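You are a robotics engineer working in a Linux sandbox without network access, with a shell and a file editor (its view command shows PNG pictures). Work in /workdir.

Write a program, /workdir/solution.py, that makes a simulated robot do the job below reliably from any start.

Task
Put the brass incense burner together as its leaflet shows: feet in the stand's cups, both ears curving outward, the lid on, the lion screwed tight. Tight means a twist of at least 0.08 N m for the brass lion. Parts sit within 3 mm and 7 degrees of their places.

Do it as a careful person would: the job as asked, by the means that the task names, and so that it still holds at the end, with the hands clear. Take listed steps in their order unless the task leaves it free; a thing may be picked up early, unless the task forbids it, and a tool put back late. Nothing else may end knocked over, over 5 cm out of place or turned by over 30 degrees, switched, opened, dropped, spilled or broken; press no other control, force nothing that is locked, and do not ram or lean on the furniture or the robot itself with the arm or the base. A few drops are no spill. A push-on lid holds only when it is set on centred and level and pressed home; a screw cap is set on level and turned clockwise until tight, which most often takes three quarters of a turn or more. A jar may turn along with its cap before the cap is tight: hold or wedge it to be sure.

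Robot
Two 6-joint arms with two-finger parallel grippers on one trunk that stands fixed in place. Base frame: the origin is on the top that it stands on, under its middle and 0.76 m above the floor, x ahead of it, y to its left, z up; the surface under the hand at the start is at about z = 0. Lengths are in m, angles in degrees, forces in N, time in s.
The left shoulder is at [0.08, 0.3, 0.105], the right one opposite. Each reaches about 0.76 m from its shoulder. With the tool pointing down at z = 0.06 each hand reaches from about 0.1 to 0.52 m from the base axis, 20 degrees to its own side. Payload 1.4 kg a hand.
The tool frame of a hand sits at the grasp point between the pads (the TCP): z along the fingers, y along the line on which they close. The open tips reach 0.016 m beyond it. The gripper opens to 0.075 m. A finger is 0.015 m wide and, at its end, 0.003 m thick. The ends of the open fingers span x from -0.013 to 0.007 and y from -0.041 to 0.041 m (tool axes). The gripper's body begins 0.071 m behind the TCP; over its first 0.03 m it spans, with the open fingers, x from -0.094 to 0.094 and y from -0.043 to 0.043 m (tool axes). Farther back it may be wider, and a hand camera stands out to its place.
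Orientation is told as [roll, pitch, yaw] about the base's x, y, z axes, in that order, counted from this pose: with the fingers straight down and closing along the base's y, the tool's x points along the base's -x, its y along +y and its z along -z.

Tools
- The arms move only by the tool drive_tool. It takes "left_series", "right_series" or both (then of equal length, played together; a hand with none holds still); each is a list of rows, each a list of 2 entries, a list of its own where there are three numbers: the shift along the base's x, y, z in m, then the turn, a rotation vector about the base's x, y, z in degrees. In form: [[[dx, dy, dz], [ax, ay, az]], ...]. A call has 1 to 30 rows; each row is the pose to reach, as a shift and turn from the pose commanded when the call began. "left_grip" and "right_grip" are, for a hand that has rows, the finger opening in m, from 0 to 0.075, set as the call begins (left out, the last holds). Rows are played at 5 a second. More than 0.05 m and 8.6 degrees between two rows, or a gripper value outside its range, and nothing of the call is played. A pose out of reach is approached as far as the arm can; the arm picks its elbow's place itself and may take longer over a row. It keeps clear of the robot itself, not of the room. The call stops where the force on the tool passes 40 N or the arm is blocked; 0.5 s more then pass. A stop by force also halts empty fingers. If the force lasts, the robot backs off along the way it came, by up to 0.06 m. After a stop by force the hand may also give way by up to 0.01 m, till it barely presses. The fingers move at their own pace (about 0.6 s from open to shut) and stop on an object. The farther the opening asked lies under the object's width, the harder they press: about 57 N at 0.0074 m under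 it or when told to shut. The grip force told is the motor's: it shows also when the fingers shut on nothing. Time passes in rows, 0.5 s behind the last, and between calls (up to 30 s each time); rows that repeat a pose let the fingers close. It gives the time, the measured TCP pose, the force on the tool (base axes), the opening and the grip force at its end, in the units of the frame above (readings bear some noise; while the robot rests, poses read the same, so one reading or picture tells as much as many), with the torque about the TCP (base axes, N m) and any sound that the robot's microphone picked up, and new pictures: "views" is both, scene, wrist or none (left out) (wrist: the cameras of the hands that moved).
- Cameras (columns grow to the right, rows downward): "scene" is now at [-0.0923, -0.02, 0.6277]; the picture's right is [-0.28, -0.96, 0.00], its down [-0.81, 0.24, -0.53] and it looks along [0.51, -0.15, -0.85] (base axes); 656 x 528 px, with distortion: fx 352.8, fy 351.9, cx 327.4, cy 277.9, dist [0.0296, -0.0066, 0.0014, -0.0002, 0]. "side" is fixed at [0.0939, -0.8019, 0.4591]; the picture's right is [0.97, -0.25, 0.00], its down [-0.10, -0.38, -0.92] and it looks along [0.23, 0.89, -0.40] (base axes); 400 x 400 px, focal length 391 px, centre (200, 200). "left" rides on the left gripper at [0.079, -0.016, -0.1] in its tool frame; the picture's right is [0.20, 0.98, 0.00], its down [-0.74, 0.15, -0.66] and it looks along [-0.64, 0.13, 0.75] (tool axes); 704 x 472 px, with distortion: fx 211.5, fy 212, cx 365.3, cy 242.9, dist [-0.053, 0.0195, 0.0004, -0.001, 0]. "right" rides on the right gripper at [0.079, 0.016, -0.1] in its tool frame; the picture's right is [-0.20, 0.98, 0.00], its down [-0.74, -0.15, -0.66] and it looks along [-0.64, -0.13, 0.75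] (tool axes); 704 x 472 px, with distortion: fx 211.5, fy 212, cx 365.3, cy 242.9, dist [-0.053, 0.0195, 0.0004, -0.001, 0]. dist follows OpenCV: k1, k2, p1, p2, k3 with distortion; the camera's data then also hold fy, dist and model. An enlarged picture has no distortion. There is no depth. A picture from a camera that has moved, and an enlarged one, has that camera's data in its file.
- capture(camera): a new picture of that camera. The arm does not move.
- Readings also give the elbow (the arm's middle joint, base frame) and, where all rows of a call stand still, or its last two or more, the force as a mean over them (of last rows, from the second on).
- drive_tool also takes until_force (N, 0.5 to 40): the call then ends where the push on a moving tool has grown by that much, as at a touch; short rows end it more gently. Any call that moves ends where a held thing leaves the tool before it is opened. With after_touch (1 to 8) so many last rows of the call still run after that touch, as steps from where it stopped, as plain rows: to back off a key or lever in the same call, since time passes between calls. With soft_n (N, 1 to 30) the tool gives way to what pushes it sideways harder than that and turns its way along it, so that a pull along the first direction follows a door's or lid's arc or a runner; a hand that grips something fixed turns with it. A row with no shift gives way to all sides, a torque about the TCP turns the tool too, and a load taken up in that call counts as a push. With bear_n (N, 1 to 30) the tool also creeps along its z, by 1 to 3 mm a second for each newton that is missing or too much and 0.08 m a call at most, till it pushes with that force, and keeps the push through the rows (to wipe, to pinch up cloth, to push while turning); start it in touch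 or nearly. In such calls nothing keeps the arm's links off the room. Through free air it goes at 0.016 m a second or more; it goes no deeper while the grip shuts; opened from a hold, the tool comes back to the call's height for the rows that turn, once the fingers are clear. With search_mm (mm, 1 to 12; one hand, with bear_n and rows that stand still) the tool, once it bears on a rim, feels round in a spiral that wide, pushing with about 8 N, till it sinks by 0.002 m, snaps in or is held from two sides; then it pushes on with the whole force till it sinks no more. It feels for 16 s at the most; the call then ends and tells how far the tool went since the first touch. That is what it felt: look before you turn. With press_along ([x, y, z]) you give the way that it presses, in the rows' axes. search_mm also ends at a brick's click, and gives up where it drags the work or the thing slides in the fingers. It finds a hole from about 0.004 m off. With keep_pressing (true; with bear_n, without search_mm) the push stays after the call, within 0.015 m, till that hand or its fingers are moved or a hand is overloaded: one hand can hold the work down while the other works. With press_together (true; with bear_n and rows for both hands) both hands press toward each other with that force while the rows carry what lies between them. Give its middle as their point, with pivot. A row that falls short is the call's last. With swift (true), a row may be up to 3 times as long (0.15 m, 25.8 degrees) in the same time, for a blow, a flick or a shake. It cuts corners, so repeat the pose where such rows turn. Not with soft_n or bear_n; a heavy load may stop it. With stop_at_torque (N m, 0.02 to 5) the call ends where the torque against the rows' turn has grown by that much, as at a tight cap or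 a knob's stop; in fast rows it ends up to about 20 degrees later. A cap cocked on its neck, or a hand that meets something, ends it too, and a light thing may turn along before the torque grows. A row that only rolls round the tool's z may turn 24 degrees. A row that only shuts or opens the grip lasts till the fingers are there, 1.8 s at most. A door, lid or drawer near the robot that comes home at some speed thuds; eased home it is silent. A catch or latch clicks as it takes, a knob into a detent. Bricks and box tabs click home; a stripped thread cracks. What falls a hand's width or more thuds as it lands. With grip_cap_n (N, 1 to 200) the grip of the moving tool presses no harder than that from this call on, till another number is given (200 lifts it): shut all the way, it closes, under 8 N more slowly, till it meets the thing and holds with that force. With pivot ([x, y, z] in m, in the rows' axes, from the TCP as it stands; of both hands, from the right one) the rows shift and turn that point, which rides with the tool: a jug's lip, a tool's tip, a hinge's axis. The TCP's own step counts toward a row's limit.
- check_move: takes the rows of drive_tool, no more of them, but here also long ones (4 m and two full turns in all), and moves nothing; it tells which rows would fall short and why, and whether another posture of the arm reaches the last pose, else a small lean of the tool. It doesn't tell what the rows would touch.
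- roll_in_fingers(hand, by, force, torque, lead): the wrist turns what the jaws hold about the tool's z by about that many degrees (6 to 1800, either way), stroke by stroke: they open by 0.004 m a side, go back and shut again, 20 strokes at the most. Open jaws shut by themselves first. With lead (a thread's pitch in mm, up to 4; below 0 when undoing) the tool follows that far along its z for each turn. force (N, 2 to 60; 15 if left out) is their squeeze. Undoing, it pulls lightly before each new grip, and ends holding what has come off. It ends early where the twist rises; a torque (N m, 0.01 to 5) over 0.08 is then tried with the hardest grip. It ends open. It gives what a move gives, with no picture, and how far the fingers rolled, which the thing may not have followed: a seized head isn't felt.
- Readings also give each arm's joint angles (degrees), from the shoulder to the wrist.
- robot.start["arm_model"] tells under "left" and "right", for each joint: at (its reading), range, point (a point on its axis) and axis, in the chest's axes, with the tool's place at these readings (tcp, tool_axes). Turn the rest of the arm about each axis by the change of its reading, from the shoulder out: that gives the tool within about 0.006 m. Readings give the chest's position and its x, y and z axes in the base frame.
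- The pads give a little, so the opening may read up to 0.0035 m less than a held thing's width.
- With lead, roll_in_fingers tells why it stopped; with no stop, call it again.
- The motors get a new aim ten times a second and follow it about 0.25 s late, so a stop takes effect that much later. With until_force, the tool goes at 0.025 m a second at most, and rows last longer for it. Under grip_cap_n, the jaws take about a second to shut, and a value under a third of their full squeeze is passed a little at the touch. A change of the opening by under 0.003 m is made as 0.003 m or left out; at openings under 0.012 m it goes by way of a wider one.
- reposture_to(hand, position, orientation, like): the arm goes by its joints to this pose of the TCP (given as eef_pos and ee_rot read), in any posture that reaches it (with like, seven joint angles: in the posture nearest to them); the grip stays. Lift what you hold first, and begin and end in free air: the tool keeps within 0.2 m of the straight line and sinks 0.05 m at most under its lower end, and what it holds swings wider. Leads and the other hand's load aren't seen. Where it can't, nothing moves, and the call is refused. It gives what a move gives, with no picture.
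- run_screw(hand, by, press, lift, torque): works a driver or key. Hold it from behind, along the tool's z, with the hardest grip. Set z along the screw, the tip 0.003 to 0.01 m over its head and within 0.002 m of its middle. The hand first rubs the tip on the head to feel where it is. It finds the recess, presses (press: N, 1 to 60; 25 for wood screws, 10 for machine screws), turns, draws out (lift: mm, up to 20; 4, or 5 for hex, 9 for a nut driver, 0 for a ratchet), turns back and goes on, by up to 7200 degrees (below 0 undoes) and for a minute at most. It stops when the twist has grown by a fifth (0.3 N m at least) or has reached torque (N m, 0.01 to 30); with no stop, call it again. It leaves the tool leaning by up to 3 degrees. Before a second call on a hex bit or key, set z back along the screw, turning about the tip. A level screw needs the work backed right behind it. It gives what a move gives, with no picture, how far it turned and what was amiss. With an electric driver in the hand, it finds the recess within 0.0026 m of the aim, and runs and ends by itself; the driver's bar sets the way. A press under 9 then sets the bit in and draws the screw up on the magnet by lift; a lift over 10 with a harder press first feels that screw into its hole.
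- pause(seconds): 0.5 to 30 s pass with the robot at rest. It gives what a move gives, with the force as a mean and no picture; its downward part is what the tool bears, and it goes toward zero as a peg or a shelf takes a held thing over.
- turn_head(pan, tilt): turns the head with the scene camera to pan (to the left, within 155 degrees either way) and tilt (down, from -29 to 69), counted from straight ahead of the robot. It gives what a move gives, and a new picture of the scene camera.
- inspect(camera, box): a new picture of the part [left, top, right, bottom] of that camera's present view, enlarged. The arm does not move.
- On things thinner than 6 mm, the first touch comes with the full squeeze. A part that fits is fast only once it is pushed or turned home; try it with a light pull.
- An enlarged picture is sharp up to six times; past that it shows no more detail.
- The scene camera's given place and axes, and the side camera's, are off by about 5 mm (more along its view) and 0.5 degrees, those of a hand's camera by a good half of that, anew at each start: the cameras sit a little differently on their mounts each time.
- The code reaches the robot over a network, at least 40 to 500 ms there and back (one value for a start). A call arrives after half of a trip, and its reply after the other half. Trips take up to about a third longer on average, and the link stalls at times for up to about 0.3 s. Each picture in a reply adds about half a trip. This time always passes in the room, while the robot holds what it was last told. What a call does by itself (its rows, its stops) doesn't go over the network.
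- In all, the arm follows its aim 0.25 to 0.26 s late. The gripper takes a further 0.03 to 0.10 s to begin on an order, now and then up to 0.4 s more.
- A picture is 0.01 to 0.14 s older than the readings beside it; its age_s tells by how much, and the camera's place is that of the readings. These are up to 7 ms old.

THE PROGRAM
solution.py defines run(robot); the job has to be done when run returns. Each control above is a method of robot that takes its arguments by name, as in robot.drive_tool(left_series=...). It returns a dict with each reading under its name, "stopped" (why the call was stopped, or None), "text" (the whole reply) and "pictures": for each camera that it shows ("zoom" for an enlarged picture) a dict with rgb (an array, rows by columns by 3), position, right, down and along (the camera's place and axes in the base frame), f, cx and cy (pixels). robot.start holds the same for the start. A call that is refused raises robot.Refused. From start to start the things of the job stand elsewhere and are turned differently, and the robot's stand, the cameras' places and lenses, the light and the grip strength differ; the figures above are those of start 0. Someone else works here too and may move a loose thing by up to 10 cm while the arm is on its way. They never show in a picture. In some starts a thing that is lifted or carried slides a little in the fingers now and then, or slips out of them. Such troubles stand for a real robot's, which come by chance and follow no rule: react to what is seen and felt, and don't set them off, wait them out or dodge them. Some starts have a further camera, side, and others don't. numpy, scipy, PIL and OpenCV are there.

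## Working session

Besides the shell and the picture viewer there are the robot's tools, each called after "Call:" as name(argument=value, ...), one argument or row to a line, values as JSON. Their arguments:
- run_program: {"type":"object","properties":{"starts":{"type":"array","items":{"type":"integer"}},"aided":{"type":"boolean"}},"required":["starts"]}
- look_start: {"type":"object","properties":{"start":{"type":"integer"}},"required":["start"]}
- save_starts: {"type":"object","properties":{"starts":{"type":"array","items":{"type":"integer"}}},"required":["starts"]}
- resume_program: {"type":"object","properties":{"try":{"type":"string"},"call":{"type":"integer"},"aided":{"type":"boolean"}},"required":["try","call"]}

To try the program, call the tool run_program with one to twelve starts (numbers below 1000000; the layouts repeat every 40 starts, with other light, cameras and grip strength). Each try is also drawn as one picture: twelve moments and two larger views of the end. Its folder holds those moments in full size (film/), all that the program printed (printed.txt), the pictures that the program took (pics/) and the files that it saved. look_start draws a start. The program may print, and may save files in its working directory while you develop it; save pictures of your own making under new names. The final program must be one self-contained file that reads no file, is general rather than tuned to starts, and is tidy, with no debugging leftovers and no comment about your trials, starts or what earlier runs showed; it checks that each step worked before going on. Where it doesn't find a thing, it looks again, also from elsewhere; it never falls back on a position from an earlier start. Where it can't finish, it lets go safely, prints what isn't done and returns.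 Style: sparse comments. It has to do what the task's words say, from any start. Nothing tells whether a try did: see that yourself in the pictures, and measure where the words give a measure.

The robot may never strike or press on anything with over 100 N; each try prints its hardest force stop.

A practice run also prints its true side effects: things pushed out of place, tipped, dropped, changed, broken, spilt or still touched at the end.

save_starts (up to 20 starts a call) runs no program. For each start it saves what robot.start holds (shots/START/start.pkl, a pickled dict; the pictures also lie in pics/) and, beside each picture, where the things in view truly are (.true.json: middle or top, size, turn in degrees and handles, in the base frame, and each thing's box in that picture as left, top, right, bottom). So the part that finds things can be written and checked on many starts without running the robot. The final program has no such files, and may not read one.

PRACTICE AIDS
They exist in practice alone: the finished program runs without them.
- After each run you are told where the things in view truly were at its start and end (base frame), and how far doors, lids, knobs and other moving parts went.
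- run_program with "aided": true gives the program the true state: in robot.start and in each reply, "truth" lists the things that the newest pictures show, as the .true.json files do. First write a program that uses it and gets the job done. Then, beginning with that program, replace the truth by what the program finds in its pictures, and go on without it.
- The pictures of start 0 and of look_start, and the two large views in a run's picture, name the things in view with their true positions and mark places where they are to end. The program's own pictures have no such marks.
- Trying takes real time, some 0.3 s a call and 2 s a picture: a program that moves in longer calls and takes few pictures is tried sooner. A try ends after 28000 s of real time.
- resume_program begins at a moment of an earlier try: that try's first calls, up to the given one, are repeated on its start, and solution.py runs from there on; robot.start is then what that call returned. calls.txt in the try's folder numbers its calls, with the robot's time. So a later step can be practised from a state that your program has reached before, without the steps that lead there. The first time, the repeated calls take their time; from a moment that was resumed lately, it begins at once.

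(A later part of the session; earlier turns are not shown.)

```bash
cd /workdir/dev && cat src/60_plan.py src/65_steps.py
```

```text
# ---------------------------------------------------------------- choosing grips

# A grip's fields hold one grip or a whole stack of them.
Grip = collections.namedtuple("Grip", "hand width opening cost")
# A move ends on a seat, or in the other hand with the grip taken, or else on the table.
Move = collections.namedtuple("Move", "cost arm grip target seat taken", defaults=(None, None))
PAD = np.array([1, 0, 8]) * MM
NO_WAY = np.inf, 0, 0, 0


def pinches(kind):
    """Where a part can be pinched: spot, closing axis, width, opening, how far up the pads it goes, cost."""
    if kind == "ear":
        flats = ((0, 9, 0), (1.1, 25, 7.4), (5.1, 40, 23.5), (13.2, 52.5, 42))
        return ([((18, 0, 58), EY, 30, 50, 7, 0), ((20.5, 0, 56.8), EY, 30, 50, 10.5, 0.6), ((0, 0, 9), EY, 18, 40, 9, 1)]
                + [((x, 0, z), rot(EY * lean * DEG) @ EX, 11, 36, 10, 1) for x, z, lean in flats])
    rings = {"bowl": [(98.5, 58, 75, 7)], "lid": [(38, 21.6, 44, 8.5)], "lion": [(9.5, 24, 56, 10), (4, 24, 56, 10)]}
    return [((0, 0, height), rot(EZ * turn * DEG) @ EX, *rest, 0)
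            for height, *rest in rings[kind] for turn in range(0, 180, 12)]


@functools.cache
def grips_of(kind):
    """The poses, in a part's frame, at which the fingers shut on it at a pinch and nowhere else."""
    cloud, found = thinned(SHAPES[kind].cloud, SHAPES[kind].radius / 18), []
    for spot, axis, width, opening, depth, cost in pinches(kind):
        for y, tilt in itertools.product((unit(axis), -unit(axis)), range(-180, 180, 8)):
            z = rot(y * tilt * DEG) @ unit(y * y[2] - EZ)
            if z[2] > {"bowl": -0.6, "lid": -0.4, "lion": 0.2}.get(kind, 0.8):
                continue
            axes = np.c_[np.cross(y, z), y, z]
            hand = pose((spot - axes @ [1, 0, depth]) * MM, axes)
            x, side, deep = apply(inv(hand), cloud).T / MM
            far, inner, _ = finger_section(deep)
            jut = np.where((deep < 16) & (x < 6.3) & (x > far), np.abs(side) - inner - width / 2, 0).max()
            if jut < (3 if width == 11 else 1.3) and deep.min() > -50:
                found.append((hand, width * MM, opening * MM, cost + max(jut - 1.3, 0)))
    return Grip(*map(np.array, zip(*found)))


def some(grips, index):
    return Grip(*(field[index] for field in grips))


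def nearest_grip(kind, hand):
    hands = grips_of(kind).hand
    return int(np.argmin(np.linalg.norm(apply(hands, PAD + 0.02 * np.eye(3)) - apply(hand, PAD + 0.02 * np.eye(3)),
                                        axis=2).sum(1)))


class Stage:
    """Poses of a part, and what it costs each arm to take it up or set it down there with each grip."""

    def __init__(self, arms, part, grips, poses, bodies, costs=0, lift=0.5):
        self.arms, self.part, self.grips, self.bodies, self.lift = arms, part, grips, bodies, lift
        self.poses, self.checked = np.array(poses), set()
        self.costs = np.full((len(arms), len(poses), len(grips.hand)), np.inf)
        k, n = np.nonzero(self.poses[:, 2, :3] @ grips.hand[:, :3, 2].T < 0.2)
        hands = self.poses[k] @ grips.hand[n]
        for a, arm in enumerate(arms):
            usual = arm.eased(heading_pose([*self.poses[0, :2, 3], 0.1], arm.bearing(self.poses[0, :3, 3]), 20 * DEG))
            to_readings = np.eye(4) if np.isnan(usual).any() else arm.chain.fk(usual) @ inv(arm.true(usual))
            ways = [hands, backed(hands, APPROACH, lift), shifted(hands, HOVER * EZ)][:3 if lift else 2]
            self.costs[a, k, n] = np.max([arm.strain(arm.chain.ik(to_readings @ T)) for T in ways], 0)
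        self.costs += np.reshape(costs, (-1, 1))

    def check(self, k):
        """Adds the cost of coming near things at one of the poses."""
        self.checked.add(k)
        itself = [Body(self.poses[k], self.part.shape)]
        for a, arm in enumerate(self.arms):
            n = np.flatnonzero(np.isfinite(self.costs[a, k]))
            hands, openings = self.poses[k] @ self.grips.hand[n], self.grips.opening[n]
            spare = np.full(len(n), 0.015)
            for back, up in ((0, 0), (0.015, 0), (0.035, 0), (APPROACH, 0), (0, HOVER if self.lift else 0)):
                live = spare > 0.002
                T = shifted(backed(hands[live], back, self.lift), up * EZ)
                centres = arm.bulk(np.nan_to_num(arm.chain.ik(T)), T, openings[live])
                gaps = [spare[live], distance(self.bodies, centres, arm.radii, 0.02) - 0.1 * (back + up),
                        (centres[..., 2] - arm.radii + 0.01 * (arm.radii < 0.003) * (centres[..., 2] > 0.003)).min(1)]
                if not up:
                    gaps.append(4 * distance(itself, centres, arm.radii, 0.004))
                spare[live] = np.min(gaps, 0)
            self.costs[a, k, n] += np.where(spare > 0.002, (np.maximum(0.012 - spare, 0) / 0.005) ** 2, np.inf)


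def cheapest(stages):
    """The cheapest way through these stages: its cost, and its first leg's arm, grip and end pose by number."""
    grips = stages[0].grips
    for _ in range(120):
        ahead, choices = np.zeros(len(stages[-1].poses)), []
        for here, there in reversed(list(zip(stages, stages[1:]))):
            arrive = there.costs + ahead[:, None]
            total = np.moveaxis(here.costs + arrive.min(1)[:, None] + grips.cost, 1, 0).reshape(len(here.poses), -1)
            ahead = total.min(1)
            choices.insert(0, (total.argmin(1), arrive.argmin(1)))
        visits, holds = [int(ahead.argmin())], []
        if np.isinf(ahead[visits[0]]):
            break
        for hold, onward in choices:
            holds.append(divmod(hold[visits[-1]], len(grips.hand)))
            visits.append(int(onward[holds[-1]]))
        unchecked = [(stage, k) for stage, k in zip(stages, visits) if k not in stage.checked]
        if not unchecked:
            return ahead[visits[0]], *holds[0], visits[1]
        Stage.check(*min(unchecked, key=lambda visit: len(visit[0].poses)))
    return NO_WAY


# ---------------------------------------------------------------- planning the assembly

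AIR = np.array([pose(place, axes) for place in itertools.product((0.3, 0.21, 0.39), (0, -0.12, 0.12), (0.19, 0.28))
                for axes in Rotation.random(400, int(1000 * sum(place))).as_matrix()])
HANDOVER, SET_DOWN, AWKWARD = 3, 5, 11
# One part's turn: the seats that it may take, where they lie, and the things that are in the way by then.
Step = collections.namedtuple("Step", "part seats goals bodies")


class Planner(Cell):
    """Works out how each part gets to its seat: in one grip, by way of the other hand, or by way of the table."""

    def __init__(self, robot):
        super().__init__(robot)
        self.shunned = {part: np.zeros((2, len(grips_of(part.kind).hand))) for part in self.pieces}

    def spots(self, part, count=10):
        """Bare places on the table with room round them, well spread."""
        places = self.chart.places[::5, ::5].reshape(-1, 2)
        own = np.linalg.norm(self.chart.places - part.middle[:2], axis=2) < part.shape.radius + 0.01
        bare = cv2.blur((self.chart.bare | own).astype(np.float32), (41, 41))[::5, ::5].ravel() > 0.85
        others = np.vstack([apply(body.T, body.shape.sparse)[:, :2] for body in self.obstacles(part)])
        on_table = [apply(body.T, body.shape.hull) for body in self.obstacles(self.leaflet)]
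        walls = ConvexHull(np.vstack([*on_table, apply(self.leaflet.T, [0.21 * EX, -0.21 * EX])])[:, :2]).equations
        space = np.minimum(cKDTree(others).query(places)[0] - part.shape.radius,
                           np.linalg.norm(places - self.stand.T[:2, 3], axis=1) - 0.13)
        space[~bare | ((places @ walls[:, :2].T + walls[:, 2]).max(1) > -0.03) | (places[:, 0] < 0.13)] = 0
        chosen = []
        while len(chosen) < count and space.max() > 0.015:
            chosen.append((places[space.argmax()], space.max()))
            space[np.linalg.norm(places - chosen[-1][0], axis=1) < 0.06] = 0
        return chosen

    def stage(self, part, poses, bodies, costs=0):
        stage = Stage(self.arms, part, grips_of(part.kind), poses, bodies, costs)
        stage.costs += self.shunned[part][:, None]
        return stage

    def shun(self, part, move):
        """Makes grips like one that has failed dearer."""
        alike = np.einsum("nij,ij->n", grips_of(part.kind).hand[:, :3, :3], move.grip.hand[:3, :3]) > 2.8
        costs = self.shunned[part][self.arms.index(move.arm)]
        costs[alike] = 2 * costs[alike] + 0.5

    def on_table(self, part, bodies):
        """The stage of being set down on a free spot, or None."""
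        rests = RESTS[part.kind][:{"ear": 4, "lion": 3}.get(part.kind, 1)]
        stops = [(resting(part.kind, down, xy, yaw * DEG), SET_DOWN + max(0.05 - space, 0) / 0.02)
                 for xy, space in self.spots(part) for down in rests for yaw in range(0, 360, 24)]
        if stops:
            return self.stage(part, [T for T, _ in stops], bodies, [cost / 2 for _, cost in stops])

    def at_start(self, part, bodies):
        """The stage of being taken up, or of being in a hand already."""
        stage, arm = self.stage(part, [part.T], bodies), self.holder(part)
        if arm:
            stage.checked.add(0)
            stage.costs[:] = np.inf
            stage.costs[self.arms.index(arm), 0, nearest_grip(part.kind, inv(arm.hold))] = 0
        return stage

    def passing(self):
        """What it costs to pass an ear between the hands, for each grip of the left and each grip of the right."""
        grips, (left, right) = grips_of("ear"), self.arms
        low = apply(grips.hand, PAD[None])[:, 0, 2] < 0.032
        hands = np.stack([backed(grips.hand, way, 0) for way in (0, 0.04)], 1)
        ours, theirs = (arm.gripper(hands, grips.opening[:, None])[:, :, ::2] for arm in self.arms)
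        radii = left.balls[::2, 3]
        crowding, reach = np.full((2, len(low), len(low)), np.inf)
        for n in range(len(low)):
            m = np.flatnonzero(grips.width > 0.025 if low[n] else low & (grips.width[n] > 0.025))
            gap = apart(theirs[m], radii, ours[n], np.tile(radii, 2)).min(1)
            crowding[n, m] = np.where(gap > 0.01, np.maximum(0.022 - gap, 0) / 0.006, np.inf)
        for poses in np.split(AIR, 18):
            costs = Stage(self.arms, self.ears[0], grips, poses, [], poses[:, 2, 3], 0).costs
            for n, column in enumerate(costs[0].T):
                k = np.isfinite(column)
                reach[n] = np.minimum(reach[n], (column[k, None] + costs[1, k]).min(0, initial=np.inf))
        return HANDOVER + np.array([reach + crowding, (reach + crowding).T])

    def at_goal(self, step):
        """The stage of being seated, at once (direct) or, for an ear, after passing from hand to hand."""
        stage = self.stage(step.part, step.goals, step.bodies)
        stage.direct = stage.costs
        if step.part.kind == "ear":
            stage.check(0)
            for _ in range(2):
                stage.passed = self.passing + (stage.costs[::-1] + stage.grips.cost)
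                stage.costs = np.minimum(stage.direct, stage.passed.min(2)[:, None])
        return stage

    def meeting(self, part, a, n, m):
        """A pose in the air at which arm a can pass a part from grip n to the other arm's grip m, or None."""
        grips = some(grips_of(part.kind), [m, n] if a else [n, m])
        air = Stage(self.arms, part, grips, AIR, self.obstacles(part), AIR[:, 2, 3], 0)
        for _ in range(150):
            total = air.costs[0, :, 0] + air.costs[1, :, 1]
            k = total.argmin()
            if np.isinf(total[k]):
                break
            if k not in air.checked:
                air.check(k)
                continue
            postures = [arm.joints_for(AIR[k] @ hand) for arm, hand in zip(self.arms, grips.hand)]
            if all(arm.chain.room(q) > 2 * DEG for arm, q in zip(self.arms, postures)):
                bulks = [arm.bulk(q, AIR[k] @ hand, OPEN) for arm, q, hand in zip(self.arms, postures, grips.hand)]
                radii, links = self.arms[0].radii, slice(-len(LINK_BALLS), None)
                if min(apart(one[links], radii[links], two, radii) for one, two in (bulks, bulks[::-1])) > 0.02:
                    return AIR[k]
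            air.costs[0, k] = np.inf

    def estimate(self, step, detour=np.inf):
        """The cost of a step, given a flat price for going by way of the table."""
        end = self.at_goal(step)
        cost = np.inf if step.part.T is None else cheapest([self.at_start(step.part, step.bodies), end])[0]
        return min(cost, detour + min(end.direct.min(), detour))

    def straight(self, step):
        """The best move toward a part's seat that does not set it down, or None."""
        start, end = self.at_start(step.part, step.bodies), self.at_goal(step)
        for _ in range(20):
            cost, a, n, k = cheapest([start, end])
            move = Move(cost, self.arms[a], some(start.grips, n), step.goals[k], step.seats[k])
            if np.isinf(cost) or end.costs[a, k, n] == end.direct[a, k, n]:
                return move if np.isfinite(cost) else None
            m = end.passed[a, n].argmin()
            place = self.meeting(step.part, a, n, m)
            if place is not None:
                return move._replace(target=place, seat=None, taken=some(start.grips, m))
            end.passed[a, n, m] = np.inf
            end.costs[a, k, n] = min(end.direct[a, k, n], end.passed[a, n].min())

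    def detour(self, step):
        """The best move that sets a part down where it is easier to seat from when its turn comes, or None."""
        start = self.at_start(step.part, self.obstacles(step.part))
        table, end = self.on_table(step.part, [*start.bodies, *step.bodies]), self.at_goal(step)
        for stages in ([start, table, end], [start, table, table, end]) if table else ():
            cost, a, n, k = cheapest(stages)
            if np.isfinite(cost):
                return Move(cost, self.arms[a], some(start.grips, n), table.poses[k])

    def rehearse(self, order):
        """The steps of seating parts in this order, given as pairs of a part and its seats."""
        then, steps = {}, []
        for part, seats in order:
            carrier = then.get(self.carrier_of(part), self.carrier_of(part))
            bodies = [*self.obstacles(part, *then), *then.values()]
            steps.append(Step(part, seats, [carrier.T @ seat for seat in seats], bodies))
            then[part] = Body(steps[-1].goals[0], part.shape)
        return steps

    def schedule(self):
        """The steps that are left, with the bowl turned and the ears shared out in the easiest way."""
        def urgency(ear):
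            return self.loose(ear), ear.T is None

        ears = sorted((ear for ear in self.ears if not ear.home), key=urgency)
        turns = list(itertools.permutations(ears)) if len(set(map(urgency, ears))) == 1 else [ears]
        sockets = [seat for seat in SEATS["ear"] if not any(ear.home and ear.seat is seat for ear in self.ears)]
        bowls = [[]] if self.bowl.home else [[(self.bowl, [seat])] for seat in SEATS["bowl"]]
        options = [bowl + [(ear, [seat]) for ear, seat in zip(turn, seats)]
                   for bowl in bowls for turn in turns for seats in itertools.permutations(sockets)]
        best = min(options, key=lambda order: len(options) > 1 and sum(
            self.estimate(step, 14) for step in self.rehearse(order)))
        return self.rehearse(best + [(part, SEATS[part.kind]) for part in (self.lid, self.lion) if not part.home])

    def choose(self, steps):
        """The next part to move and how. One that the growing burner would shut in is moved aside first."""
        first, *later = steps
        for step in later:
            if self.holder(step.part):
                return step.part, self.detour(step) or self.put_away(step.part)
        for step in later if self.loose(first.part) else []:
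            part = step.part
            if part.sure and part.detours < 2 and np.linalg.norm(part.middle[:2] - self.stand.T[:2, 3]) < 0.2:
                cost = self.estimate(step)
                move = self.detour(step) if cost > AWKWARD else None
                if move and move.cost < cost:
                    return part, move
        moves = [self.straight(first)]
        if first.part.detours < 4 and (not moves[0] or moves[0].cost > AWKWARD):
            moves.append(self.detour(first))
        if not any(moves):
            return self.make_room(first.part)
        return first.part, min(filter(None, moves), key=lambda move: move.cost)

    def put_away(self, part):
        """The best move that sets a part down on any free spot."""
        start = self.at_start(part, self.obstacles(part))
        table = self.on_table(part, start.bodies)
        cost, a, n, k = cheapest([start, table]) if table else NO_WAY
        if np.isinf(cost):
            raise Trouble(f"there is no way to move the {part.kind}")
        return Move(cost, self.arms[a], some(start.grips, n), table.poses[k])

    def make_room(self, part):
        """For a part that cannot get to its seat: moves its nearest loose neighbour away, or else the part itself."""
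        others = [p for p in self.pieces if p is not part and p.sure and self.loose(p) and not p.detours
                  and np.linalg.norm(p.middle - part.middle) < 0.14 and not self.holder(part)]
        mover = min(others, key=lambda p: np.linalg.norm(p.middle - part.middle), default=part)
        if mover.detours > 5:
            raise Trouble(f"there is no way to seat the {part.kind}")
        return mover, self.put_away(mover)
```

```bash
cd /workdir/dev && cat src/70_handle.py src/80_screw.py src/89_job.py; cat exp/dbg.py
```

```text
# ---------------------------------------------------------------- taking and setting down

# How deep each part goes into its seat, its weight, and the height of the end that goes in first.
DEPTH = {"bowl": 0.008, "ear": 0.017, "lid": 0.007, "lion": 0.0045}
WEIGHT = {"bowl": 4.0, "ear": 0.7, "lid": 0.8, "lion": 0.7}
TIP = {"bowl": 0, "ear": -0.017, "lid": 0, "lion": 0}


def rocked(T, angle):
    """Poses that rock a part about its own x and y."""
    turns = np.arange(9) * np.pi / 4 if angle else [0]
    return [T @ pose(axes=rot(angle * np.array([np.sin(t), np.sin(2 * t), 0]))) for t in turns]


class Hands(Planner):
    """Takes parts up, passes them on and sets them down."""

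    def beside(self, part):
        """A part, and what is near enough to be measured with it."""
        if part.carrier or part is self.stand:
            return [part, *(p for p in self.burner() if p is not part)]
        in_block = self.loose(part) and self.block.sure and np.linalg.norm(self.block.middle - part.middle) < 0.07
        return [part, self.block] if in_block else [part]

    def approach(self, arm, part, grip, lift=0.5):
        """Brings the open fingers to just short of a grip, by sight."""
        self.travel(arm, arm.joints_for(backed(part.T @ grip.hand, APPROACH, lift)), grip.opening)
        self.look(arm, self.beside(part), apply(part.T, part.shape.hull) if part.carrier else None)
        self.slide(arm, backed(part.T @ grip.hand, 0.025, lift))
        self.look(arm, self.beside(part), apply(part.T, part.shape.hull) if part.carrier else None)

    def grasp(self, arm, part, grip):
        arm.settle(self.slide(arm, part.T @ grip.hand, 0.004), PAD, 1.2 * MM, 4)
        arm.set_grip(0, grip_cap_n=200)
        if not -0.005 < arm.gap - grip.width < 0.004:
            raise Trouble(f"the fingers missed the {part.kind}")
        part.unseat()
        arm.held, arm.hold, arm.grip = part, inv(grip.hand), grip
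        arm.weight, arm.weight_at = WEIGHT[part.kind], apply(arm.hold, part.shape.middle)

    def release(self, arm):
        arm.expect()
        arm.held, arm.weight = None, 0
        arm.play([arm.q + arm.lead(arm.q)] * 2)
        arm.set_grip(arm.opening)
        self.back_off(arm)

    def carry(self, arm, poses):
        """Leads the load through some poses."""
        path = [arm.joints_for(T @ inv(arm.hold)) for T in poses]
        if (arm.chain.room(np.array(path)) < -DEG).any():
            raise Trouble("a pose is out of reach")
        arm.follow(path, learn=False)

    def draw_out(self, arm, ear, in_block):
        """Works an ear up out of its socket in small steps, and rocks it if the block comes along."""
        upright = pose(ear.T[:3, 3], rot(EZ * yaw_of(ear.T)))
        for rock in (0, 2.5 * DEG, 5 * DEG):
            for height in np.arange(0, 0.022, 0.003):
                tenon = shifted(upright, (height - 0.01) * EZ)
                self.carry(arm, [T @ pose(0.01 * EZ) for T in rocked(tenon, rock)])
            if not in_block:
                return
            with contextlib.suppress(Trouble):
                return self.look(arm, [self.block], grip=doubt(1.5, 1.5, 3, 3))
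            self.slide(arm, upright @ inv(arm.hold), 0.003, learn=False)
        self.release(arm)
        raise Trouble("the ear sticks in the block")

    def pick(self, arm, part, grip):
        self.approach(arm, part, grip)
        if part.carrier and part.sit():
            return self.back_off(arm)
        in_block = self.block in self.beside(part)
        self.grasp(arm, part, grip)
        if part.kind == "ear" and part.T[2, 2] > 0.9:
            self.draw_out(arm, part, in_block)
        self.slide(arm, shifted(part.T @ grip.hand, (0.02 if part.T[2, 2] > 0.9 and part.kind == "ear" else HOVER) * EZ),
                   0.004, learn=False)
        self.look(arm, [], grip=doubt(1.5, 1.5, 3, 3))

    def hand_over(self, giver, place, grip):
        part, taker = giver.held, self.other(giver)
        self.travel(giver, giver.joints_for(place @ inv(giver.hold)))
        self.look(giver, [])
        self.approach(taker, part, grip, 0)
        self.grasp(taker, part, grip)
        self.release(giver)
        self.park(giver)
        self.look(taker, [], grip=doubt(1.5, 1.5, 3, 3))

    def put_down(self, arm, place):
        part = arm.held
        self.travel(arm, arm.joints_for(shifted(place, HOVER * EZ) @ inv(arm.hold)))
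        for height in (0.012, 0.004):
            self.look(arm, [])
            self.slide(arm, shifted(place, height * EZ) @ inv(arm.hold), 0.004)
        self.slide(arm, shifted(place, -0.003 * EZ) @ inv(arm.hold), 0.002, learn=False)
        self.release(arm)
        part.T, part.sure = place, False
        part.detours += 1

    def watch(self, arm, carrier):
        """Measures the load against its carrier."""
        self.look(arm, self.beside(carrier), np.vstack([apply(p.T, p.shape.hull) for p in (arm.held, carrier)]))

    def align(self, arm, carrier, seat, height):
        """Holds the load this high over its seat, by sight."""
        part, tip = arm.held, TIP[arm.held.kind] * EZ
        for _ in range(5):
            self.watch(arm, carrier)
            goal = shifted(carrier.T @ seat, height * EZ)
            miss, turn = apply(goal, tip) - apply(part.T, tip), np.linalg.norm(offset(goal, part.T)[3:])
            if np.hypot(*miss[:2]) < 0.8 * MM and abs(miss[2]) < 2 * MM and turn < 1.5 * DEG:
                return
            if np.linalg.norm(miss) > 3 * MM:
                self.slide(arm, goal @ inv(arm.hold))
            arm.settle(arm.joints_for(goal @ inv(arm.hold)), apply(arm.hold, tip), 0.6 * MM, 4)

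    def lower(self, arm, carrier, seat):
        """Lowers the load into its seat, and rocks it where it sticks on the way. Tells whether it went in."""
        part, depth = arm.held, DEPTH[arm.held.kind]
        for height in (*np.arange(depth, 0, -0.004), 0, -0.002, -0.004):
            self.slide(arm, shifted(carrier.T @ seat, height * EZ) @ inv(arm.hold), 0.002, learn=False)
        for rock in (2 * DEG, 4 * DEG, 0):
            self.watch(arm, carrier)
            left = offset(part.T, carrier.T @ seat)[2]
            if left < 1.5 * MM or left > depth - 2.5 * MM or not rock:
                return left < 1.5 * MM
            self.carry(arm, rocked(shifted(carrier.T @ seat, -0.004 * EZ), rock))

    def seat(self, arm, seat):
        part, carrier = arm.held, self.carrier_of(arm.held)
        self.travel(arm, arm.joints_for(shifted(carrier.T @ seat, HOVER * EZ) @ inv(arm.hold)))
        for _ in range(3):
            self.align(arm, carrier, seat, DEPTH[part.kind] + 0.005)
            if self.lower(arm, carrier, seat):
                break
        else:
            raise Trouble(f"the {part.kind} does not go into its place")
        part.carrier, part.seat = carrier, seat
        self.release(arm)
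        self.look(arm, self.beside(part), np.vstack([apply(p.T, p.shape.hull) for p in (part, carrier)]))
        if not part.sit():
            raise Trouble(f"the {part.kind} did not stay in its place")


# ---------------------------------------------------------------- screwing the lion on

Sweep = collections.namedtuple("Sweep", "arm tilt low high entry")
WINDOW, SWING_GAP = 24 * DEG, 0.06
VENT_ANGLE = 30 * DEG
# Squeeze and downward push. Under the firm push the lid turns along only at about twice the twist asked for.
LIGHT, FIRM = (20, 4), (35, 13)


def vent_phase(views, lid, blockers):
    """How the lid is turned, told by its ring of dark vents and so only within their spacing."""
    turn, total = np.arange(0, 360, 2) * DEG, 0
    ring = np.c_[np.cos(turn), np.sin(turn), np.ones_like(turn)]
    points, normals = apply(lid.T, ring * [0.0232, 0.0232, 0.0233]), ring * [0.66, 0.66, 0.75] @ lid.T[:3, :3].T
    for view in views:
        seen = ((unit(view.T[:3, 3] - points) * normals).sum(1) > 0.25) & ~view.hidden(points + 1.5 * MM * normals, blockers)
        bright = np.log(cv2.remap(view.smooth(2).max(2), view.project(points)[None].astype(np.float32), None,
                                  cv2.INTER_LINEAR)[0] + 8)
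        dark = np.clip(np.minimum(np.roll(bright, 4), np.roll(bright, -4)) - bright, 0, 0.5)
        total += (dark * seen * np.exp(2j * np.pi * (turn + yaw_of(lid.T)) / VENT_ANGLE)).sum()
    return np.angle(total) / (2 * np.pi) * VENT_ANGLE


class Screwing(Hands):
    """The wrists cannot point straight down at the lion, so a leaning hand swings round it stroke by stroke."""

    def __init__(self, robot):
        super().__init__(robot)
        self.tight, self.heading, self.visited = False, 0, []

    def round_lion(self, heading, tilt):
        """The hand's pose with the lion's base between the fingertips."""
        height = self.lion.seat[2, 3] + 0.007
        return heading_pose(apply(self.lid.T, height * EZ), heading, tilt) @ pose(-np.array([1, 0, 10]) * MM)

    def sweeps(self):
        """The ranges of heading through which a hand can swing round the lion."""
        bodies, found = self.obstacles(self.lion, self.lid), []
        for arm, tilt in itertools.product(self.arms, np.radians([30, 37, 44, 51, 58])):
            headings = arm.bearing(self.lion.middle) + np.radians(np.arange(-96, 97, 3))
            free = []
            for back in (0, APPROACH):
                path = np.array([arm.joints_for(backed(self.round_lion(h, tilt), back)) for h in headings])
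                fine = np.isfinite(arm.strain(path))
                if fine.any():
                    fine[fine] = self.clearance(arm, path[fine], SWING_GAP, bodies) > 0.004
                free.append(fine)
            for run in np.split(np.arange(len(headings)), np.flatnonzero(np.diff(free[0])) + 1):
                entries = headings[run[free[0][run] & free[1][run]]]
                if len(entries):
                    found.append(Sweep(arm, tilt, headings[run[0]], headings[run[-1]], entries[len(entries) // 2]))
        return found

    def stroke_room(self, sweep):
        """How long a stroke can be that begins where the fingers pass the lion's snout and tail."""
        off = wrap(sweep.high + np.pi / 2 - yaw_of(self.lion.T), np.pi)
        return sweep.high - sweep.low - (0 if abs(off) <= WINDOW else (off - WINDOW) % np.pi)

    def watch_lion(self, arm):
        """Measures the lion on the lid. Returns how it is turned against the vents."""
        subjects = [self.lion, self.lid, self.bowl, *self.ears]
        views = self.look(arm, subjects, np.vstack([apply(p.T, p.shape.hull) for p in subjects[:2]]))
        self.visited.append(self.heading)
        if not self.lion.sit():
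            raise Trouble("the lion has left its thread")
        return yaw_of(self.lion.T) - vent_phase(views, self.lid, [*self.placed(), *self.screens()])

    def swing(self, sweep, end, **options):
        headings = between(self.heading, end, int(abs(end - self.heading) / (4 * DEG)) + 1)
        path = [sweep.arm.joints_for(self.round_lion(heading, sweep.tilt)) for heading in headings]
        if (sweep.arm.chain.room(np.array(path)) < -DEG).any():
            raise Trouble("a pose is out of reach")
        sweep.arm.follow(path, **options)
        self.heading = end

    def swing_open(self, sweep, end):
        """Swings the open fingers to a heading, and stops to look where they have not been before."""
        for heading in between(self.heading, end, int(abs(end - self.heading) / (40 * DEG)) + 1)[:-1]:
            if min(abs(heading - other) for other in self.visited) > 25 * DEG:
                self.swing(sweep, heading)
                self.watch_lion(sweep.arm)
        self.swing(sweep, end)
        return self.watch_lion(sweep.arm)

    def enter(self, sweep):
        arm, self.heading, self.visited = sweep.arm, sweep.entry, []
        self.travel(arm, arm.joints_for(backed(self.round_lion(sweep.entry, sweep.tilt), APPROACH)), SWING_GAP)
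        for way in (0.025, 0):
            self.watch_lion(arm)
            self.slide(arm, backed(self.round_lion(sweep.entry, sweep.tilt), way))
        self.swing_open(sweep, sweep.low)

    def leave(self, sweep):
        self.swing(sweep, sweep.entry)
        self.back_off(sweep.arm)
        self.park(sweep.arm)

    def stroke(self, sweep, angle, squeeze, push):
        """Grips the lion, turns it clockwise while pushing down, and lets go."""
        arm, start = sweep.arm, self.heading
        arm.settle(arm.joints_for(self.round_lion(start, sweep.tilt)), PAD, 0.8 * MM, 4)
        arm.set_grip(0, grip_cap_n=squeeze)
        if not 0.018 < arm.gap < 0.029:
            raise Trouble("the fingers missed the lion")
        arm.play([arm.q + arm.lead(arm.q, force) for force in between(0, push, 3)])
        self.swing(sweep, start - angle, push=push)
        arm.set_grip(SWING_GAP)
        self.lion.T = nudge(self.lion.T, np.r_[0, 0, 0, -angle * EZ])
        self.lion.seat = self.lion.seat @ turned(-angle / DEG)

    def screw(self):
        """Turns the lion down till, pressed firmly, it twice takes the lid along instead of turning on it."""
        sweeps, sweep, firm, held_fast = self.sweeps(), None, False, 0
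        for _ in range(70):
            if not sweep or self.stroke_room(sweep) < 14 * DEG:
                best = max(sweeps, key=lambda s: min(self.stroke_room(s), 40 * DEG) + 0.3 * (s.high - s.low), default=None)
                if not best or self.stroke_room(best) < 4 * DEG:
                    raise Trouble("no hand can turn the lion")
                if best is not sweep:
                    if sweep:
                        self.leave(sweep)
                    self.enter(best)
                sweep = best
            room = max(self.stroke_room(sweep), 0)
            before = self.swing_open(sweep, sweep.low + room)
            gap = self.lion.seat[2, 3] - KNOB_TOP * MM
            firm = firm or gap < 0.8 * MM
            angle = min(room, 47 * DEG) if firm else room
            self.stroke(sweep, angle, *(FIRM if firm else LIGHT))
            dragged = abs(wrap(self.watch_lion(sweep.arm) - before, VENT_ANGLE)) < 4.5 * DEG
            if abs(wrap(angle - 2 * DEG, VENT_ANGLE)) > 9 * DEG and angle > 10 * DEG:
                held_fast = held_fast + 1 if dragged and firm else 0
                firm = firm or dragged
            if held_fast == 2:
                self.tight = gap < 1.5 * MM
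                break
        self.leave(sweep)
        if not self.tight:
            raise Trouble("the lion does not run down its thread")


# ---------------------------------------------------------------- the job

class Job(Screwing):
    """Takes one step at a time from what the cameras show, and starts afresh after any trouble."""

    def undone(self):
        left = [f"the {part.kind} is not in its place" for part in self.pieces if not part.home]
        return left if self.tight else [*left, "the lion is not screwed tight"]

    def survey(self):
        self.park(*self.arms)
        self.overview()
        if not self.stand.sure:
            self.search([self.stand])
        if not self.stand.sure:
            raise Trouble("the stand is not to be found")
        if not all(arm.calibrated for arm in self.arms):
            for arm in self.arms:
                if not arm.calibrated:
                    self.calibrate(arm)
                    self.park(arm)
            self.search([part for part in self.parts if not part.sure])

    def deliver(self, move):
        if move.seat is not None:
            self.seat(move.arm, move.seat)
        elif move.taken:
            self.hand_over(move.arm, move.target, move.taken)
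        else:
            self.put_down(move.arm, move.target)

    def advance(self):
        """Makes the next move of the assembly."""
        steps = self.schedule()
        if not steps[0].part.sure:
            self.search([steps[0].part])
            if not steps[0].part.sure:
                raise Trouble(f"the {steps[0].part.kind} is not to be found")
        part, move = self.choose(steps)
        try:
            if not move.arm.held:
                self.pick(move.arm, part, move.grip)
                if not move.arm.held or np.linalg.norm(offset(inv(move.arm.hold), move.grip.hand)[3:]) > 7 * DEG:
                    return
            self.deliver(move)
        except Trouble:
            self.shun(part, move)
            raise

    def lose(self, arm):
        """Takes a load that has left the fingers to have fallen, into its seat if it was just over it."""
        part, carrier = arm.held, self.carrier_of(arm.held)
        arm.expect()
        arm.held, arm.weight, part.sure = None, 0, False
        if carrier is self.stand or carrier.home:
            seat = min(SEATS[part.kind], key=lambda s: np.abs(carrier.T @ s - part.T).sum())
            if np.linalg.norm(offset(part.T, carrier.T @ seat)[:3]) < 0.03:
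                part.carrier, part.seat, part.T = carrier, seat, carrier.T @ seat
                return
        part.T = None

    def withdraw(self):
        """Frees the hands from whatever they were at. A load that is still held stays in the hand."""
        for arm in sorted(self.arms, key=lambda arm: bool(arm.held)):
            arm.play([arm.q + arm.lead(arm.q)] * 4)
            if arm.held and arm.gap < 0.5 * arm.grip.width:
                self.lose(arm)
            if not arm.held:
                arm.set_grip(arm.opening)
            if np.abs(arm.q - arm.parking).max() > 5 * DEG:
                self.back_off(arm)
                self.park(arm)

    def work(self):
        self.survey()
        for _ in range(30):
            if not self.undone():
                return
            if all(part.home for part in self.pieces):
                self.screw()
            else:
                self.tight = False
                self.advance()
            if not any(arm.held for arm in self.arms):
                self.survey()

    def let_go(self):
        self.withdraw()
        for arm in self.arms:
            if arm.held:
                self.put_down(arm, self.put_away(arm.held).target)
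                self.park(arm)


def run(robot):
    job, mishaps = Job(robot), (Trouble, robot.Refused, ValueError)
    for arm in job.arms:
        with contextlib.suppress(*mishaps):
            arm.follow([arm.tucked(0), arm.parking])
    for attempt in range(20):
        try:
            if attempt:
                job.withdraw()
            job.work()
            break
        except mishaps as trouble:
            print("Trying again:", trouble)
    for _ in range(3 if job.undone() else 0):
        with contextlib.suppress(*mishaps):
            job.let_go()
            break
    print("Not done: " + "; ".join(job.undone()) if job.undone() else "The burner is assembled.")


# ---- development only
import pickle, time, os
from PIL import Image
np.set_printoptions(precision=1,suppress=True,linewidth=200)
U=np.r_[[MM]*3,[DEG]*3]; LOGF=open('log.txt','w'); COUNT=[0]; CELL=[None]
def log(*a):
    t=max(x.reply['t'] for x in CELL[0].arms) if CELL[0] else 0
    print('%4.0f'%t,*a,file=LOGF,flush=True)
def overlay(view,bodies,blockers):
    im=view.rgb.copy()
    for b in bodies:
        P,a,o,_=view.contour(b,list(bodies)+[x for x in blockers if x not in bodies],250)
        for (u,v),oo in zip(view.project(P).round().astype(int),o): im[v,u:u+2]=(0,255,255) if oo else (255,0,255)
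    return im
_fit=fit; LAST={}
def fit(views,bodies,free,blockers=(),*a,**k):
    r=_fit(views,bodies,free,blockers,*a,**k); LAST.update(views=views,bodies=bodies,blockers=blockers,r=r,ims=None)
    if LAST.get('on'): LAST['ims']=[overlay(v,bodies,blockers) for v in views]; LAST['n']=LAST.get('n',0)+1
    return r
_look=Table.look
def look(self,arm,subjects,*a,**k):
    CELL[0]=self; LAST.update(on=True,n=0); COUNT[0]+=1; S0=(subjects or [arm.held])[0]; T0=S0.T; h0=arm.hold; ok='FAIL'; t0=time.process_time()
    try:
        r=_look(self,arm,subjects,*a,**k); ok='ok'; return r
    finally:
        LAST['on']=False; vs=LAST['views']
        log(' look',COUNT[0],arm.side[0],ok,'x%d'%LAST['n'],' '.join('%s:%s'%(b.kind,'/'.join('%.2f'%LAST['r'].get((v,b),-1) for v in vs)) for b in LAST['bodies']),'hand',offset(arm.hand.T,arm.hand.expected)/U,'subj',(offset(S0.T,T0)/U)[[0,1,2,5]],*(['hold',offset(arm.hold,h0)/U] if arm.held else []),'%.1fs'%(time.process_time()-t0))
        ims=LAST['ims']; ims[0]=ims[0][::-1,::-1]; M=np.zeros((max(i.shape[0] for i in ims),sum(i.shape[1] for i in ims),3),np.uint8); x=0
        for i in ims: M[:i.shape[0],x:x+i.shape[1]]=i; x+=i.shape[1]
        Image.fromarray(M).save('L%03d.jpg'%COUNT[0],quality=88)
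Table.look=look
_over=Table.overview
def overview(self):
    CELL[0]=self; t0=time.process_time(); _over(self)
    log('overview %.1fs'%(time.process_time()-t0),*['%s%s %s d%s'%(p.kind,'' if p.sure else '?',p.middle/MM,np.round(-p.T[2,:3]*10)) for p in self.placed()])
Table.overview=overview

def true_of(reply,name): return [t for t in reply.get('truth',[]) if name in t['name']]
class Counted:
    def __init__(s,robot,n=0,start=None): s.r,s.n,s.start,s.Refused,s.last=robot,n,start or robot.start,robot.Refused,None
    def __getattr__(s,k):
        f=getattr(s.r,k)
        def call(**kw):
            s.n+=1; s.last=r=f(**kw)
            for key in r:
                if 'sound' in key and r[key]: log('   SOUND',r[key])
            if r.get('stopped'): log('   STOPPED',r['stopped'])
            return r
        return call
ARMKEYS=('errors','unknown','last_seen','sag','band','aim','q','gap','hold','calibrated','weight','weight_at')
def save(c,tag):
    idx=lambda p: None if p is None else c.parts.index(p)
    d=dict(start={k:v for k,v in c.robot.start.items()},n=c.robot.n,head=c.head.T,leaflet=c.leaflet.T,chart=c.chart.__dict__,
      parts=[(p.T,idx(p.carrier),p.seat,p.sure) for p in c.parts],
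      arms=[({k:getattr(a,k) for k in ARMKEYS},a.camera.mount,idx(a.held),{k:v for k,v in a.reply.items() if k!='pictures'}) for a in c.arms])
    d['chart']={k:(v.astype(np.float32) if k=='places' else v) for k,v in d['chart'].items() if k!='maps'}
    pickle.dump(d,open('ck_%s.pkl'%tag,'wb')); log('checkpoint',tag,'call',c.robot.n)
def restore(C,robot,path):
    d=pickle.load(open(path,'rb')); rs=Drive.resync; Drive.resync=lambda s:None
    c=C(Counted(robot,d['n'],d['start'])); Drive.resync=rs; CELL[0]=c
    c.head.T=d['head']; c.leaflet=Body(d['leaflet'],SHAPES['leaflet']); c.chart=Chart.__new__(Chart); c.chart.__dict__.update(d['chart'])
    for p,(T,i,seat,sure) in zip(c.parts,d['parts']):
        p.T,p.carrier,p.sure=T,None if i is None else c.parts[i],sure
        p.seat=seat if seat is None or p.kind=="lion" else min(SEATS[p.kind],key=lambda s:np.abs(s-seat).sum())
    for a,(st,m,h,reply) in zip(c.arms,d['arms']):
        a.__dict__.update(st); a.camera.mount=m; a.held=None if h is None else c.parts[h]; a.reply=reply
    return c
JLOG=open('joints.pkl','wb'); _play=Drive.play
def play(self,aims,*a,**k):
    q0=self.q
    try: _play(self,aims,*a,**k)
    finally:
        r=self.reply; pickle.dump(dict(side=self.side,t=r['t'],q0=q0,aims=aims[-6:],q=self.q,F=np.r_[r[self.side+'_ft_force'],r[self.side+'_torque']],held=getattr(self,'held',None) and self.held.kind,hold=getattr(self,'hold',None),J=self.chain.jacobian(self.q),T=self.chain.fk(self.q),sag=self.sag.copy(),band=self.band.copy()),JLOG); JLOG.flush()
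Drive.play=play
def truth(c,names=('lion','lid','bowl','stand')):
    r=c.robot.capture(camera='scene'); T=r.get('truth') or []
    T=T['things'] if isinstance(T,dict) else T
    log('   truth',*['%s %s %s'%(n,np.array(t['centre'])*1000,(t['yaw'],t['tilt'])) for n in names for t in T if t['name'].endswith(n)])
```

```bash
cd /workdir/dev && cat src/00_math.py src/10_kin.py src/35_pictures.py; cat t34.py t31.py cells.py
```

```text
import collections
import contextlib
import functools
import itertools
import types

import cv2
import numpy as np
from scipy.linalg import block_diag
from scipy.spatial import ConvexHull, cKDTree
from scipy.spatial.distance import cdist
from scipy.spatial.transform import Rotation

MM = 0.001
DEG = np.pi / 180
EX, EY, EZ = np.eye(3)


# ---------------------------------------------------------------- poses

def unit(v):
    v = np.asarray(v, float)
    return v / np.maximum(np.linalg.norm(v, axis=-1, keepdims=True), 1e-12)


def wrap(angle, period=2 * np.pi):
    return (angle + period / 2) % period - period / 2


def rot(vector):
    return cv2.Rodrigues(np.asarray(vector, float))[0]


def rotvec(matrix):
    return Rotation.from_matrix(matrix).as_rotvec()


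def pose(position=(0, 0, 0), axes=None):
    out = np.eye(4)
    out[:3, 3] = position
    if axes is not None:
        out[:3, :3] = axes
    return out


def inv(T):
    return pose(-T[:3, :3].T @ T[:3, 3], T[:3, :3].T)


def apply(T, points):
    if T.ndim == 2:
        return np.asarray(points) @ T[:3, :3].T + T[:3, 3]
    return points @ np.swapaxes(T[..., :3, :3], -1, -2) + T[..., None, :3, 3]


def nudge(T, step):
    """T shifted by step[:3] and turned about its own origin by step[3:], in outer axes."""
    return pose(T[:3, 3] + step[:3], rot(step[3:]) @ T[:3, :3])


def offset(T, origin):
    """The step that nudges origin onto T."""
    return np.r_[T[:3, 3] - origin[:3, 3], rotvec(T[:3, :3] @ origin[:3, :3].T)]


def lever(arm):
    """Turns a step about one origin into the same step about an origin that lies arm from it."""
    return np.block([[np.eye(3), np.cross(np.eye(3), arm).T], [np.zeros((3, 3)), np.eye(3)]])


def shifted(T, shift):
    T = T.copy()
    T[..., :3, 3] += shift
    return T


def yaw_of(T):
    return np.arctan2(T[1, 0], T[0, 0])


# ---------------------------------------------------------------- kinematics

TOOL_DOWN = np.diag([-1.0, 1.0, -1.0])
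JOINTS = [0, 1, 3, 4, 5, 6]


class Chain:
    """One arm: yaw, three parallel pitch joints, wrist swing and roll."""

    def __init__(self, model, chest):
        self.at = np.array(model["at"])[JOINTS] * DEG
        self.limits = np.array(model["range"])[JOINTS] * DEG
        self.points = np.array(model["point"])[JOINTS] + chest
        self.axes = unit(np.array(model["axis"])[JOINTS])
        axes = Rotation.from_matrix(np.array(model["tool_axes"]).T).as_matrix()
        self.tool = pose(np.array(model["tcp"]) + chest, axes)
        self.level = np.array([0, 0, 90, 0, 90, 0]) * DEG
        tool, p, a = self.frames(self.level)
        self.sign = np.sign([a[0, 2], a[1, 1], a[2, 1], a[3, 1], -a[4, 2], a[5, 0]])
        wrist = np.array([p[4, 0], p[0, 1], p[5, 2]])
        self.base, self.shoulder = p[0], p[1] - [p[0, 0], p[0, 1], 0]
        self.upper = complex(*(p[2] - p[1])[[2, 0]])
        self.fore = complex(*(p[3] - p[2])[[2, 0]])
        self.neck = wrist[0] - p[3, 0]
        self.wrist = apply(inv(tool), wrist)

    def frames(self, q):
        T, points, axes = np.eye(4), [], []
        for point, axis, turn in zip(self.points, self.axes, q - self.at):
            points.append(apply(T, point))
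            axes.append(T[:3, :3] @ axis)
            R = rot(axis * turn)
            T = T @ pose(point - R @ point, R)
        return T @ self.tool, np.array(points), np.array(axes)

    def fk(self, q):
        return self.frames(q)[0]

    def jacobian(self, q):
        tool, points, axes = self.frames(q)
        return np.vstack([np.cross(axes, tool[:3, 3] - points).T, axes.T])

    def ik(self, T):
        """Joint angles for one pose or a stack of poses; NaN where out of reach."""
        w = T[..., :3, :3] @ self.wrist + T[..., :3, 3]
        dx, dy = w[..., 0] - self.base[0], w[..., 1] - self.base[1]
        yaw = np.arctan2(dy, dx)
        c, s = np.cos(yaw)[..., None], np.sin(yaw)[..., None]
        ahead = c * T[..., 0, :3] + s * T[..., 1, :3]
        left = c * T[..., 1, :3] - s * T[..., 0, :3]
        swing = -np.arcsin(np.clip(left[..., 2], -1, 1))
        pitch = np.arctan2(-T[..., 2, 2], ahead[..., 2])
        roll = np.arctan2(left[..., 0], left[..., 1])
        goal = (w[..., 2] + self.neck * np.sin(pitch) - self.shoulder[2]
                + 1j * (np.hypot(dx, dy) - self.neck * np.cos(pitch) - self.shoulder[0]))
        a, b = abs(self.upper), abs(self.fore)
        with np.errstate(invalid="ignore"):
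            bend = np.arccos((np.abs(goal) ** 2 - a * a - b * b) / (2 * a * b))
        elbow = bend - np.angle(self.fore / self.upper)
        lift = np.angle(goal / (self.upper + self.fore * np.exp(1j * np.nan_to_num(elbow))))
        return self.level + self.sign * np.stack([yaw, lift, elbow, pitch - lift - elbow, swing, roll], -1)

    def skeleton(self, q):
        """Shoulder, elbow, the forearm's end and the wrist, for one posture or a stack of them."""
        yaw, lift, elbow, pitch = np.moveaxis((q - self.level) * self.sign, -1, 0)[:4]
        links = [np.full_like(yaw, complex(*self.shoulder[[2, 0]]), complex), self.upper * np.exp(1j * lift),
                 self.fore * np.exp(1j * (lift + elbow)), 1j * self.neck * np.exp(1j * (lift + elbow + pitch))]
        p, yaw = np.cumsum(np.stack(links, -1), -1), yaw[..., None]
        return np.stack([self.base[0] + p.imag * np.cos(yaw), self.base[1] + p.imag * np.sin(yaw), p.real], -1)

    def room(self, q):
        """Least distance of the joints from their ends."""
        return np.nan_to_num(np.minimum(q - self.limits[:, 0], self.limits[:, 1] - q).min(-1), nan=-9.0)


def box_round(view, points, least=0):
    """The part of a camera's own picture that shows these points, or None."""
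    local = apply(inv(view.T), points)
    local = local[(local[:, 2] > 0.01) & (np.linalg.norm(local[:, :2], axis=1) < 2.2 * local[:, 2])]
    if not len(local):
        return None
    lens = np.zeros(5) if view.lens is None else np.array(view.lens, float)
    pixels = cv2.projectPoints(local, np.zeros(3), np.zeros(3), view.matrix, lens)[0][:, 0]
    middle, half = (pixels.max(0) + pixels.min(0)) / 2, np.maximum(np.ptp(pixels, axis=0), least) / 2
    low, high = np.maximum(middle - half, 0).astype(int), np.minimum(middle + half, view.size).astype(int)
    return [*low.tolist(), *high.tolist()] if (high - low).min() > 20 else None


def mosaic(robot, camera, box, size):
    """One sharp picture of a large part of a camera's view, pieced together from enlargements."""
    low, high = np.array(box[:2]), np.array(box[2:])
    counts = np.ceil((high - low) / (size / 2.6)).astype(int)
    tiles = []
    for index in itertools.product(*map(range, counts)):
        corners = low + (high - low) * (np.array([index, index]) + [[0], [1]]) / counts + [[-6], [6]]
        part = np.clip(corners, 0, size).astype(int).ravel().tolist()
        tiles.append(robot.inspect(camera=camera, box=part)["pictures"]["zoom"])
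    f = np.mean([tile["f"] for tile in tiles])
    starts = np.array([[-tile["cx"], -tile["cy"]] for tile in tiles]) * [[f / tile["f"]] for tile in tiles]
    ends = starts + [np.array(tile["rgb"].shape[1::-1]) * f / tile["f"] for tile in tiles]
    centre = -starts.min(0)
    canvas = np.zeros((*(ends.max(0) + centre).astype(int)[::-1], 3), np.uint8)
    for tile, start in zip(tiles, starts + centre):
        scale = f / tile["f"]
        warp = np.c_[np.eye(2) * scale, start + 4.5 * scale - 0.5]
        cv2.warpAffine(np.asarray(tile["rgb"])[4:-4, 4:-4], warp, canvas.shape[1::-1], canvas, cv2.INTER_LINEAR,
                       cv2.BORDER_TRANSPARENT)
    return {**tiles[0], "rgb": canvas, "f": f, "fy": f, "cx": centre[0], "cy": centre[1]}
from t31 import *
for n,c in cells([int(a) for a in sys.argv[1:]],Screwing):
    out=[]; t0=time.time(); play_out(c,out); t1=time.time(); sw=c.sweeps(); best={}
    for s in sw:
        if s.arm.side not in best or s.high-s.low>best[s.arm.side].high-best[s.arm.side].low: best[s.arm.side]=s
    print(n,'%.0f+%.0fs'%(t1-t0,time.time()-t1),' '.join(o.split()[0][:2]+o.split()[1]+('P' if 'PASS' in o else 'D' if 'DOWN' in o else '') for o in out),'|',*['%s t%.0f %.0f..%.0f (%.0f)'%(k[0],s.tilt/DEG,s.low/DEG,s.high/DEG,(s.high-s.low)/DEG) for k,s in best.items()],flush=True)
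from cells import *
def play_out(c,out):
    for k in range(14):
        if c.lion.home: break
        try: p,m=c.choose(c.schedule())
        except Trouble as e:
            st=c.schedule()[0]; p=st.part; out.append('%s NONE'%p.kind); m=Move(0,c.arms[0],0,st.goals[0],st.seats[0])
        else: out.append('%s %s'%(p.kind,describe(m,p.T)))
        p.T=m.target
        for a in c.arms: a.held=None
        if m.taken: b=c.other(m.arm); b.held,b.hold=p,inv(m.taken.hand)
        elif m.seat is None: p.detours+=1
        else: p.carrier,p.seat,p.home=c.carrier_of(p),m.seat,True
if __name__=='__main__':
  for n,c in cells([int(a) for a in sys.argv[1:]],Planner):
    out=[]; t0=time.time(); play_out(c,out)
    print(n,'%.0fs'%(time.time()-t0),' | '.join(out),flush=True)
from ck import *
class Fake:
    Refused=Exception
    def __init__(s,n): s.start=pickle.load(open(f'/workdir/shots/{n}/start.pkl','rb'))
Drive.resync=lambda s:None
def cells(only=None,C=None):
    C=C or Screwing
    if not os.path.exists('/tmp/cells30.pkl'):
        out={n:(Ts,L,{k:v for k,v in ch.items() if k in('bare',)}) for n,(Ts,L,ch) in pickle.load(open('/tmp/cells.pkl','rb')).items()}
        for f in glob.glob('/workdir/runs/02[23]*/ck_cal.pkl'):
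            d=pickle.load(open(f,'rb')); out[int(f.split('/')[3].split('start')[1])]=([p[0] for p in d['parts']],d['leaflet'],{'bare':d['chart']['bare']})
        pickle.dump(out,open('/tmp/cells30.pkl','wb'))
    out=pickle.load(open('/tmp/cells30.pkl','rb'))
    for n in sorted(out):
        if only and n not in only: continue
        Ts,L,ch=out[n]; c=C(Fake(n))
        for p,T in zip(c.parts,Ts): p.T=T; p.sure=True
        c.leaflet=Body(L,SHAPES['leaflet']); c.chart=Chart.__new__(Chart); c.chart.__dict__.update(ch)
        c.chart.places=np.dstack(np.meshgrid(*map(np.arange,Chart.SIZE)))*Chart.STEP+Chart.CORNER
        for a in c.arms: a.q=a.parking
        yield n,c
def tl(H): return '%.0f'%(np.sign(-H[2,0]+1e-9)*np.arccos(np.clip(-H[2,2],-1,1))/DEG)
def describe(m,P):
    s='%.1f %s w%.0f z%.0f t%s>%s'%(m.cost,m.arm.side[0],m.grip.width/MM,apply(m.grip.hand,PAD)[2]/MM,tl(P@m.grip.hand),tl(m.target@m.grip.hand))
    return s+(' PASS@%s'%(m.target[:3,3]*100).round().astype(int) if m.taken else '' if m.seat is not None else ' DOWN %s'%(m.target[:2,3]*100).round())
```

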